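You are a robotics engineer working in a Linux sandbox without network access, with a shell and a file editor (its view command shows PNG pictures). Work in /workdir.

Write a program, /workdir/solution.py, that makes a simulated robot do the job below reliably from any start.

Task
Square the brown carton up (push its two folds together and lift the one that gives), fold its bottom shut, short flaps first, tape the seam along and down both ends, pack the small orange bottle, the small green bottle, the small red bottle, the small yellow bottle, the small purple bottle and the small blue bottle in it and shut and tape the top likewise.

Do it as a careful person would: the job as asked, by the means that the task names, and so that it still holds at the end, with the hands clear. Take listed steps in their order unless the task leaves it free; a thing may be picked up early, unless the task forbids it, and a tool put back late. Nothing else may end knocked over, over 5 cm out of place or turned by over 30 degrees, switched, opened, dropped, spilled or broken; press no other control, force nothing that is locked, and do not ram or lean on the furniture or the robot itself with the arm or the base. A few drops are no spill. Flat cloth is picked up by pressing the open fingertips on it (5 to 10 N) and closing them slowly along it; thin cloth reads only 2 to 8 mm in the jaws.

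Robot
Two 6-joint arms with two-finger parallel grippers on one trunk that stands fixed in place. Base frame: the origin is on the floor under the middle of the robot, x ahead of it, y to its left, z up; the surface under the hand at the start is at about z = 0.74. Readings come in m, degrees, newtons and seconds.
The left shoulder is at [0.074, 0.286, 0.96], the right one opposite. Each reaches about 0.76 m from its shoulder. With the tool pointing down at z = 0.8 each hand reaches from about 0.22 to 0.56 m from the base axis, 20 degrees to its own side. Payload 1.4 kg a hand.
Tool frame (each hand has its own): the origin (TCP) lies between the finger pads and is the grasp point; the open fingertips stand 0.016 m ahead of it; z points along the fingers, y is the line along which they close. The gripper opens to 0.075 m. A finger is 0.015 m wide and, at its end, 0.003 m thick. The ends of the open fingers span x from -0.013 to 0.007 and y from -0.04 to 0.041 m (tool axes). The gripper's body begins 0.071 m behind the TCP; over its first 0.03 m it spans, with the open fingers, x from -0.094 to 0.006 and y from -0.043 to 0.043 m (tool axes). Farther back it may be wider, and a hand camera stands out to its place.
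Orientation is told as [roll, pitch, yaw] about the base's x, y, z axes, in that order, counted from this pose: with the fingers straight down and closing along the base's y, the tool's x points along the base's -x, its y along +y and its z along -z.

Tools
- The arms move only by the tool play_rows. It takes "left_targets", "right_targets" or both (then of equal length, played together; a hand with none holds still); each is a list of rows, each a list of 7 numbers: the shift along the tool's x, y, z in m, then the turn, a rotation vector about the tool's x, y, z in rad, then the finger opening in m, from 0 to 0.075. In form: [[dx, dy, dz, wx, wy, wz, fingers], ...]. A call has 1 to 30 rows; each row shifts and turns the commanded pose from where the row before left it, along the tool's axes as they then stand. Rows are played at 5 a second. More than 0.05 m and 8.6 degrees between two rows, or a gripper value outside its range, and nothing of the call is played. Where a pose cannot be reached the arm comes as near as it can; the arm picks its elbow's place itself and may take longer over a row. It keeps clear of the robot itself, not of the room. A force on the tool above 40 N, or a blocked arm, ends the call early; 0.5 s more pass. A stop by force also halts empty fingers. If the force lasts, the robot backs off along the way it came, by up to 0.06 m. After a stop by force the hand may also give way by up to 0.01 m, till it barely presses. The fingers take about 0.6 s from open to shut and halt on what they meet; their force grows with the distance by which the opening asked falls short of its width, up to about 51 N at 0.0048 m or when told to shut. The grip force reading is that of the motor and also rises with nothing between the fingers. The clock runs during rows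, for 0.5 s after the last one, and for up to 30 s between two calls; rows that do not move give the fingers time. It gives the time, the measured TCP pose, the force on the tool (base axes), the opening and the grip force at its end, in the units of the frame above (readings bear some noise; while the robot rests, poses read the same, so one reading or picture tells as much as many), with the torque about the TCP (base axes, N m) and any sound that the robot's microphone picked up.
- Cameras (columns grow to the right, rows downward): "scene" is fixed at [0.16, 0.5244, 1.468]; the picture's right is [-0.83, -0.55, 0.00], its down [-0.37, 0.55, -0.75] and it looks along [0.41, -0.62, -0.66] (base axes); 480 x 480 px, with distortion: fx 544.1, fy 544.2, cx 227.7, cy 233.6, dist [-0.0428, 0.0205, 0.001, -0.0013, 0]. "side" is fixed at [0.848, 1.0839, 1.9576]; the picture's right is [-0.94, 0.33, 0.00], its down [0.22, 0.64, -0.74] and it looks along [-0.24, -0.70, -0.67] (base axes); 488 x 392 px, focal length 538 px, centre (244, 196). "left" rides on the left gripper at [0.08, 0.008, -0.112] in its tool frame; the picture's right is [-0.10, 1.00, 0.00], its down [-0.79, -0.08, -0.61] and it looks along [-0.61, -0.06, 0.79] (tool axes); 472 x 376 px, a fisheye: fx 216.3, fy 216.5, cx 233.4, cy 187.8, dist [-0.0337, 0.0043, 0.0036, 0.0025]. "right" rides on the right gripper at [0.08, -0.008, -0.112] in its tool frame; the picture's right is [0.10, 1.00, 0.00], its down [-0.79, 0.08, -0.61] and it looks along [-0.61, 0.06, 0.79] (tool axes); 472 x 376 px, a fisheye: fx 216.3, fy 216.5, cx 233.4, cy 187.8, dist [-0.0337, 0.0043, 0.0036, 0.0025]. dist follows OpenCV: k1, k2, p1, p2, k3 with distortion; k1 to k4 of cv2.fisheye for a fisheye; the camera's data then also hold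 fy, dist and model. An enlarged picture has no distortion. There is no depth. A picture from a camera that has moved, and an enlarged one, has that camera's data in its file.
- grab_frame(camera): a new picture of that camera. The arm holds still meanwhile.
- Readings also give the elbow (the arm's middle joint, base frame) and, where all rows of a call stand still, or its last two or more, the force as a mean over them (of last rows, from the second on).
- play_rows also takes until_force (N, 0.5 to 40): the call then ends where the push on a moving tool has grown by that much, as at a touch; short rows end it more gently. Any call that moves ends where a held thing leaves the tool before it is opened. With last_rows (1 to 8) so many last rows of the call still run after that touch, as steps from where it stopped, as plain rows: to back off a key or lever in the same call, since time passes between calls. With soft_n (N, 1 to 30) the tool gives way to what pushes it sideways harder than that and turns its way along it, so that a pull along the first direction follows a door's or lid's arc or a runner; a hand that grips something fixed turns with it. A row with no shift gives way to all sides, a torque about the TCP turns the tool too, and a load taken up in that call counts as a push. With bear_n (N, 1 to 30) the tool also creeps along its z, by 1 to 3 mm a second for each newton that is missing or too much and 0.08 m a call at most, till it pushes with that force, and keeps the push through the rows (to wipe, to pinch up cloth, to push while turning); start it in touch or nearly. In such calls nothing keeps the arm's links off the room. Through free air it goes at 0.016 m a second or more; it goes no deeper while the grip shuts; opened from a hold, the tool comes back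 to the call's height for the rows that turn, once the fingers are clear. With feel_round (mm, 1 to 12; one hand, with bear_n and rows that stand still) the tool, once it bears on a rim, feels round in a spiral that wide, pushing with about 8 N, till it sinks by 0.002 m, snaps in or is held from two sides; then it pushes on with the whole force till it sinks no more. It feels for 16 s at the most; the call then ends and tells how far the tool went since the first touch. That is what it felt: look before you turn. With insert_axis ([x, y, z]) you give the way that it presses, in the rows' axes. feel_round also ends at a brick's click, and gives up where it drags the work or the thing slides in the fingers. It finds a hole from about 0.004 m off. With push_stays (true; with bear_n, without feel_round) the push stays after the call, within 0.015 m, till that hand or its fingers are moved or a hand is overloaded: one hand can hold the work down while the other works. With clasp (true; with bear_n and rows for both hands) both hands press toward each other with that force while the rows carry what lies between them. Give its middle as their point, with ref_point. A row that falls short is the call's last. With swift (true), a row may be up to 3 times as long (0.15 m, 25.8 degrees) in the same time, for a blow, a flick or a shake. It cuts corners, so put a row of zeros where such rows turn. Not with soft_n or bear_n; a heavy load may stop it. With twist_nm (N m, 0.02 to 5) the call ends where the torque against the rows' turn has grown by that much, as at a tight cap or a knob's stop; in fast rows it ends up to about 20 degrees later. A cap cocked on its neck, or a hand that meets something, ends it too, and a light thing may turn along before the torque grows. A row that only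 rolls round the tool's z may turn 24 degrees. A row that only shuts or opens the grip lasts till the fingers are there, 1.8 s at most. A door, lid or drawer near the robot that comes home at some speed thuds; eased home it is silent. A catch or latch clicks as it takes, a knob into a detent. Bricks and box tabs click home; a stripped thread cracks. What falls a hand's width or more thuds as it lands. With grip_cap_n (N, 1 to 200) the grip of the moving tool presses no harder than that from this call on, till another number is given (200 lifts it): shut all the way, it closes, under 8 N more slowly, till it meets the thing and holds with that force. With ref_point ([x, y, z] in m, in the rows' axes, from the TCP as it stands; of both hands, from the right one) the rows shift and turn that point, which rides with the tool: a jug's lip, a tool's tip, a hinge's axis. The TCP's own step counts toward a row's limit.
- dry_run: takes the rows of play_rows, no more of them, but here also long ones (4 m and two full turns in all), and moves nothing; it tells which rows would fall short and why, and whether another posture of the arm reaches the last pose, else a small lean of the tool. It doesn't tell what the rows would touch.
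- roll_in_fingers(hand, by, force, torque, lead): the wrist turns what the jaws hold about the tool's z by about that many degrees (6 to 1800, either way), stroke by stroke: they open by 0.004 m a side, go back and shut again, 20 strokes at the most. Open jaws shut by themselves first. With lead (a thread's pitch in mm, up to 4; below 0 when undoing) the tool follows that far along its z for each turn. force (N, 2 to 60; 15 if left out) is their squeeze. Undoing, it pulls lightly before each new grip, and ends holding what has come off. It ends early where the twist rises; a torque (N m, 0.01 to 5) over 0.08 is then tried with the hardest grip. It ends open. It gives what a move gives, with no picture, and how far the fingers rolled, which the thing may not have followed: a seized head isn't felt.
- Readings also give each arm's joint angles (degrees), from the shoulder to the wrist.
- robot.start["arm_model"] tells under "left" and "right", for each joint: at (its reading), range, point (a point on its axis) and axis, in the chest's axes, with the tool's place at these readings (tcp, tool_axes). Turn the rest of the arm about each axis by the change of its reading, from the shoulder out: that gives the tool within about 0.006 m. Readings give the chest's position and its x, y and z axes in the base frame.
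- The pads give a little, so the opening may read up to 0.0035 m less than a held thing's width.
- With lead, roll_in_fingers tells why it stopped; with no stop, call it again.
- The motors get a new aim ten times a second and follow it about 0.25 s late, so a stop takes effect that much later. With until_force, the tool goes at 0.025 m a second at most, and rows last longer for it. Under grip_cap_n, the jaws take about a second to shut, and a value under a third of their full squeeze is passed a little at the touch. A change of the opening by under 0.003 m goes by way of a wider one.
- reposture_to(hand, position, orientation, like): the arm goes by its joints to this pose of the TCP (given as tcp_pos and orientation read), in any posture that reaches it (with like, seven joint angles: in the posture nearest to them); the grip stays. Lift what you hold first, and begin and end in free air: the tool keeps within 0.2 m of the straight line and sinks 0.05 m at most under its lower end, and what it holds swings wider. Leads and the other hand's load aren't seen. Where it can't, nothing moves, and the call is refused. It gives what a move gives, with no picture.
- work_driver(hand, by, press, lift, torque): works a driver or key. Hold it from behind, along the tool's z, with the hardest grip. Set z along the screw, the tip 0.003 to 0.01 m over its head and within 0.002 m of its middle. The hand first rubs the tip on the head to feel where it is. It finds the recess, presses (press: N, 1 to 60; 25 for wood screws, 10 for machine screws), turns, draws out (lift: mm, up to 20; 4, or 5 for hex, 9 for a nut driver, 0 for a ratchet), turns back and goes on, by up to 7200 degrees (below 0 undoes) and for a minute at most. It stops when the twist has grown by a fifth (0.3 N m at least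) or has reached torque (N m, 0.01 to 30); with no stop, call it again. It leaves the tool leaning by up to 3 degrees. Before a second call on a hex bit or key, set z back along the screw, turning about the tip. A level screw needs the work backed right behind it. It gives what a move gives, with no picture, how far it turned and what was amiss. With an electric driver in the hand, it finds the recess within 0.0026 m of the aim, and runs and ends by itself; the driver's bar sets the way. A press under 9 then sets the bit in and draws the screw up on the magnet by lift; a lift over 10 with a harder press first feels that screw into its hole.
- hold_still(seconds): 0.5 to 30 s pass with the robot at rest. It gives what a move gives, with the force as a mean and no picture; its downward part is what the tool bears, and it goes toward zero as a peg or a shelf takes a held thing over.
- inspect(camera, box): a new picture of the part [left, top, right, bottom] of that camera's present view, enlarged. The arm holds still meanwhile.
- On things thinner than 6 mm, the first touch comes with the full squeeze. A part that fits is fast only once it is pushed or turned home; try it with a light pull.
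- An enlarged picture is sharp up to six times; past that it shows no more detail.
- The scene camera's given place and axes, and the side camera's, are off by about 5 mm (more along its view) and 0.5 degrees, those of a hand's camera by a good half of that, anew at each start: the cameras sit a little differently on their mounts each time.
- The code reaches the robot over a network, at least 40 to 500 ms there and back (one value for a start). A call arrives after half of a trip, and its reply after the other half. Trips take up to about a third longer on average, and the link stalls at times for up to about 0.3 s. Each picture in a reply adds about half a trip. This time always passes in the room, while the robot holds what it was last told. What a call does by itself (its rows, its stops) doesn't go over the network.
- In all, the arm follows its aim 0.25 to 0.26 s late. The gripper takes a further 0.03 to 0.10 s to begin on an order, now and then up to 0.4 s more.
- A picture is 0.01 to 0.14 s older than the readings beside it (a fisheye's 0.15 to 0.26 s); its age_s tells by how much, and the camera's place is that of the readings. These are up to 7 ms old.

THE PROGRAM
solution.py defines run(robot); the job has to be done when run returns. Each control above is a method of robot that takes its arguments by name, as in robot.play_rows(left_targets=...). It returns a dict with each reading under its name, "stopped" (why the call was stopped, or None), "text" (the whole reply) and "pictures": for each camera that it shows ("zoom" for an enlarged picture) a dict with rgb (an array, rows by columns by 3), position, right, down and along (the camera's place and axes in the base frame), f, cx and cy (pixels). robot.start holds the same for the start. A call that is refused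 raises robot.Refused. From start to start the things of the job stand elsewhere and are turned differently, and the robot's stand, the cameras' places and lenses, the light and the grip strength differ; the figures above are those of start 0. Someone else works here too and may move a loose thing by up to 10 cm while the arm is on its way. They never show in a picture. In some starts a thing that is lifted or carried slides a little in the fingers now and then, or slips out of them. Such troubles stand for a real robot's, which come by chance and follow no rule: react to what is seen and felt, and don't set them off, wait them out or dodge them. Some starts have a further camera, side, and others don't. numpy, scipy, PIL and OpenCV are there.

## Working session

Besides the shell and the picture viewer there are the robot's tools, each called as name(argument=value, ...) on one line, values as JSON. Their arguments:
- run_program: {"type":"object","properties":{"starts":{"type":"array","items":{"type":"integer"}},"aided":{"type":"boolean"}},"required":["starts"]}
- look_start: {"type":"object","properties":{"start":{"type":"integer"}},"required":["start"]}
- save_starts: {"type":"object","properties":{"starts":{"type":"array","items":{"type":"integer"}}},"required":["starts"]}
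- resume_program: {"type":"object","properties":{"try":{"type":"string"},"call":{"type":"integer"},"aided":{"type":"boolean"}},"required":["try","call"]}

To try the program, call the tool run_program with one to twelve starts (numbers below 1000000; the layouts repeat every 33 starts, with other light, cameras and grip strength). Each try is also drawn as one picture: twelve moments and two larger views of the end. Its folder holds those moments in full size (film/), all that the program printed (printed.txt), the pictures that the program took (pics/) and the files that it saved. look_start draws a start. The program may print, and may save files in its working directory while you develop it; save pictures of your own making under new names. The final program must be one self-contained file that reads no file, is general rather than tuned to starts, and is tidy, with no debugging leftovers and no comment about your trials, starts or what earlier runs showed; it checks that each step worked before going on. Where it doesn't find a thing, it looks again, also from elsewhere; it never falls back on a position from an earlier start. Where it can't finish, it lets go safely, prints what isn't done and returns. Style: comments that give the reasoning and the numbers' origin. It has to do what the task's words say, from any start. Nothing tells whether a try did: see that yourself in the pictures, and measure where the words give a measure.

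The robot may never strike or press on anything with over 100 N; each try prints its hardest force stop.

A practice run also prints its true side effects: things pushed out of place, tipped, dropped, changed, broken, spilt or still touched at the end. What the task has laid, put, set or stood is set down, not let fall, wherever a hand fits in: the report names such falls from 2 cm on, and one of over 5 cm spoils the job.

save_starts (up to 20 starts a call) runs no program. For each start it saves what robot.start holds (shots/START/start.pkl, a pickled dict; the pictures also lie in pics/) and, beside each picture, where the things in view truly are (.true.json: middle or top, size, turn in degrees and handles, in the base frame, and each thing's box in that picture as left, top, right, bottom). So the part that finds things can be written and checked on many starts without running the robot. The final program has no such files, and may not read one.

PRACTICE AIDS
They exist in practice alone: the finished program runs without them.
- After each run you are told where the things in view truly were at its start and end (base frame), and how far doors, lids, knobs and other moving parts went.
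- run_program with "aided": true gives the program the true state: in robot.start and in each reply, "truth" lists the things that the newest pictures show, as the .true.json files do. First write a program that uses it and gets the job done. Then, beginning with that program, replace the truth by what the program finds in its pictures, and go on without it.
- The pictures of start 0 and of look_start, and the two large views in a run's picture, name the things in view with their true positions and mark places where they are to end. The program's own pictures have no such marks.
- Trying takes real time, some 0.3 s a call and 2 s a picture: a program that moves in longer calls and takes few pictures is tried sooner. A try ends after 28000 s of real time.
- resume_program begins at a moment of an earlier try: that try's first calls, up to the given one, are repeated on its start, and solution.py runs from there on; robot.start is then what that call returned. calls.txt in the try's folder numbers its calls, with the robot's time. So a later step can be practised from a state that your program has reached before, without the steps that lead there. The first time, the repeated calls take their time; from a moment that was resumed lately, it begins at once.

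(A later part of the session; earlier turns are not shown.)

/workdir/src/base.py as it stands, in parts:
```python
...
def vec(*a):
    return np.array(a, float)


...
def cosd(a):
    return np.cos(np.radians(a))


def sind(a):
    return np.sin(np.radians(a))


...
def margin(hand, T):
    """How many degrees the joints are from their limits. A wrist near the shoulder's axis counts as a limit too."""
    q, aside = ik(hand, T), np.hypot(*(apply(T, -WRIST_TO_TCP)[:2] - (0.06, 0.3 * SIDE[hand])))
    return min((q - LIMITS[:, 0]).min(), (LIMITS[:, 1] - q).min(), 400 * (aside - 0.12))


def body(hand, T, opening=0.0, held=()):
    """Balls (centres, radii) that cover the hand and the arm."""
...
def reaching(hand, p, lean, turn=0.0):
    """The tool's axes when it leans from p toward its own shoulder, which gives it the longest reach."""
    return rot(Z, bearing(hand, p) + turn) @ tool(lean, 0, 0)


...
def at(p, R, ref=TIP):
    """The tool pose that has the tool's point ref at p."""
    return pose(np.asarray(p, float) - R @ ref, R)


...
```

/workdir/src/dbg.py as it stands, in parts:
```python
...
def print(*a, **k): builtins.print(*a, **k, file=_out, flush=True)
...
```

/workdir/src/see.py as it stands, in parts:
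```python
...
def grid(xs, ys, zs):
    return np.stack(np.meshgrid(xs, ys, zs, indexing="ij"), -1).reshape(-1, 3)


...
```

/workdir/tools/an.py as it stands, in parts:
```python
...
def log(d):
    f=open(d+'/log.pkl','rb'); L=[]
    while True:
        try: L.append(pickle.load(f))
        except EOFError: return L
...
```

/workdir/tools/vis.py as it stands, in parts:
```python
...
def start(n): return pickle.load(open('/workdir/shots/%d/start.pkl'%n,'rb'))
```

```bash
cd /workdir/tools; cat > b.py <<'E'
from vis import *
C=[start(n)['pictures']['scene'] for n in range(33)]
P=np.array([c['position'] for c in C]); print(P.min(0),P.max(0))
print(np.array([start(n)['left_tcp_pos']+start(n)['right_tcp_pos'] for n in range(33)]).min(0),np.array([start(n)['left_tcp_pos']+start(n)['right_tcp_pos'] for n in range(33)]).max(0))
G=np.vstack([grid(np.arange(.3,.62,.04),np.arange(-.4,.25,.04),.76),grid(np.arange(.32,.56,.03),np.arange(-.08,.14,.03),(.85,.95))])
for b in (0,20,40,60,80):
  o=''
  for r,z,l in ((.24,.95,10),(.3,.93,20),(.38,.9,20),(.45,.9,30)):
    p=vec(.06+r*cosd(b),.3+r*sind(b),z); T=at(p,reaching('left',p,l)); B,R=body('left',T,.075); s=[]
    for c in P:
        d=(G-c)/np.linalg.norm(G-c,axis=1,keepdims=True); s.append((np.linalg.norm(np.cross(d[:,None],B-c),axis=2)<R+.005).any(1).mean())
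    o+='  r%.2f m%2.0f occ %.2f/%.2f'%(r,margin('left',T),np.mean(s),max(s))
  print(b,o)
for z in (.75,.84,.92):
  for r in (.2,.25,.3,.4,.45,.5,.55,.6,.65,.7):
    p=vec(.06+r,-.3,z); print(z,r,[round(margin('right',at(p,reaching('right',p,l)))) for l in (-10,0,10,20,30,40,50,60)])
l=log('../runs/041_start26')
print([ (x['name'],list(x['reply'])) for x in l if x['name']=='grab_frame'][:1])
print([t for x in l if x['name']=='grab_frame' for t in x['reply']['truth'] if 'bottle' in t['name']][:1])
E
python3 b.py
```

```text
[-0.012  0.318  1.329] [0.816 1.047 2.06 ]
[ 0.256 -0.021  0.987  0.188 -0.528  0.987] [ 0.314  0.416  1.03   0.335 -0.114  1.02 ]
0   r0.24 m24 occ 0.23/0.80  r0.30 m40 occ 0.25/0.76  r0.38 m45 occ 0.29/0.75  r0.45 m56 occ 0.28/0.73
20   r0.24 m24 occ 0.17/0.77  r0.30 m40 occ 0.17/0.79  r0.38 m45 occ 0.18/0.79  r0.45 m56 occ 0.18/0.77
40   r0.24 m24 occ 0.08/0.78  r0.30 m40 occ 0.08/0.73  r0.38 m45 occ 0.08/0.68  r0.45 m56 occ 0.08/0.68
60   r0.24 m24 occ 0.03/0.46  r0.30 m40 occ 0.02/0.39  r0.38 m45 occ 0.03/0.46  r0.45 m56 occ 0.03/0.47
80   r0.24 m24 occ 0.00/0.06  r0.30 m40 occ 0.00/0.05  r0.38 m45 occ 0.00/0.06  r0.45 m56 occ 0.00/0.06
0.75 0.2 [44, 34, 23, 13, 3, -8, -64, -109]
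0.75 0.25 [49, 46, 35, 24, 14, 3, -5, -48]
0.75 0.3 [42, 56, 48, 36, 25, 15, 6, -12]
0.75 0.4 [23, 41, 58, 63, 50, 39, 30, 18]
0.75 0.45 [-9, 29, 49, 68, 64, 52, 42, 28]
0.75 0.5 [-131, -25, 37, 59, 73, 66, 56, 37]
0.75 0.55 [-264, -149, -37, 37, 60, 68, 66, 45]
0.75 0.6 [-409, -284, -162, -48, 34, 57, 63, 54]
0.75 0.65 [-565, -430, -298, -174, -61, 27, 51, 55]
0.75 0.7 [-733, -587, -445, -311, -188, -81, 13, 40]
0.84 0.2 [34, 42, 33, 24, 11, -1, -13, -22]
0.84 0.25 [30, 41, 44, 34, 24, 14, 3, -7]
0.84 0.3 [25, 37, 50, 44, 33, 22, 12, 2]
0.84 0.4 [8, 25, 41, 57, 56, 44, 33, 23]
0.84 0.45 [-41, 13, 33, 51, 69, 57, 45, 35]
0.84 0.5 [-163, -62, 21, 43, 63, 71, 58, 48]
0.84 0.55 [-297, -186, -76, 24, 53, 72, 73, 61]
0.84 0.6 [-442, -321, -201, -85, 21, 51, 69, 68]
0.84 0.65 [-598, -467, -337, -211, -93, 16, 48, 64]
0.84 0.7 [-765, -624, -484, -348, -220, -105, -6, 40]
0.92 0.2 [15, 22, 29, 24, 11, -1, -13, -22]
0.92 0.25 [13, 22, 32, 41, 31, 19, 7, -2]
0.92 0.3 [9, 20, 31, 43, 47, 36, 25, 15]
0.92 0.4 [-13, 8, 24, 40, 55, 55, 43, 32]
0.92 0.45 [-101, -13, 16, 35, 52, 67, 54, 42]
0.92 0.5 [-223, -126, -27, 26, 46, 65, 67, 54]
0.92 0.55 [-356, -249, -141, -34, 37, 59, 78, 68]
0.92 0.6 [-501, -384, -266, -148, -36, 38, 60, 76]
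0.92 0.65 [-657, -531, -402, -274, -152, -39, 36, 57]
0.92 0.7 [-824, -688, -549, -411, -279, -157, -48, 30]
[('grab_frame', ['stopped', 'text', 'taken', 'truth'])]
[{'name': 'small orange bottle', 'centre': [0.37, -0.137, 0.793], 'size': [0.042, 0.042, 0.107], 'yaw': -54.0, 'tilt': 0, 'foot_top_z': [0.74, 0.847]}]
```

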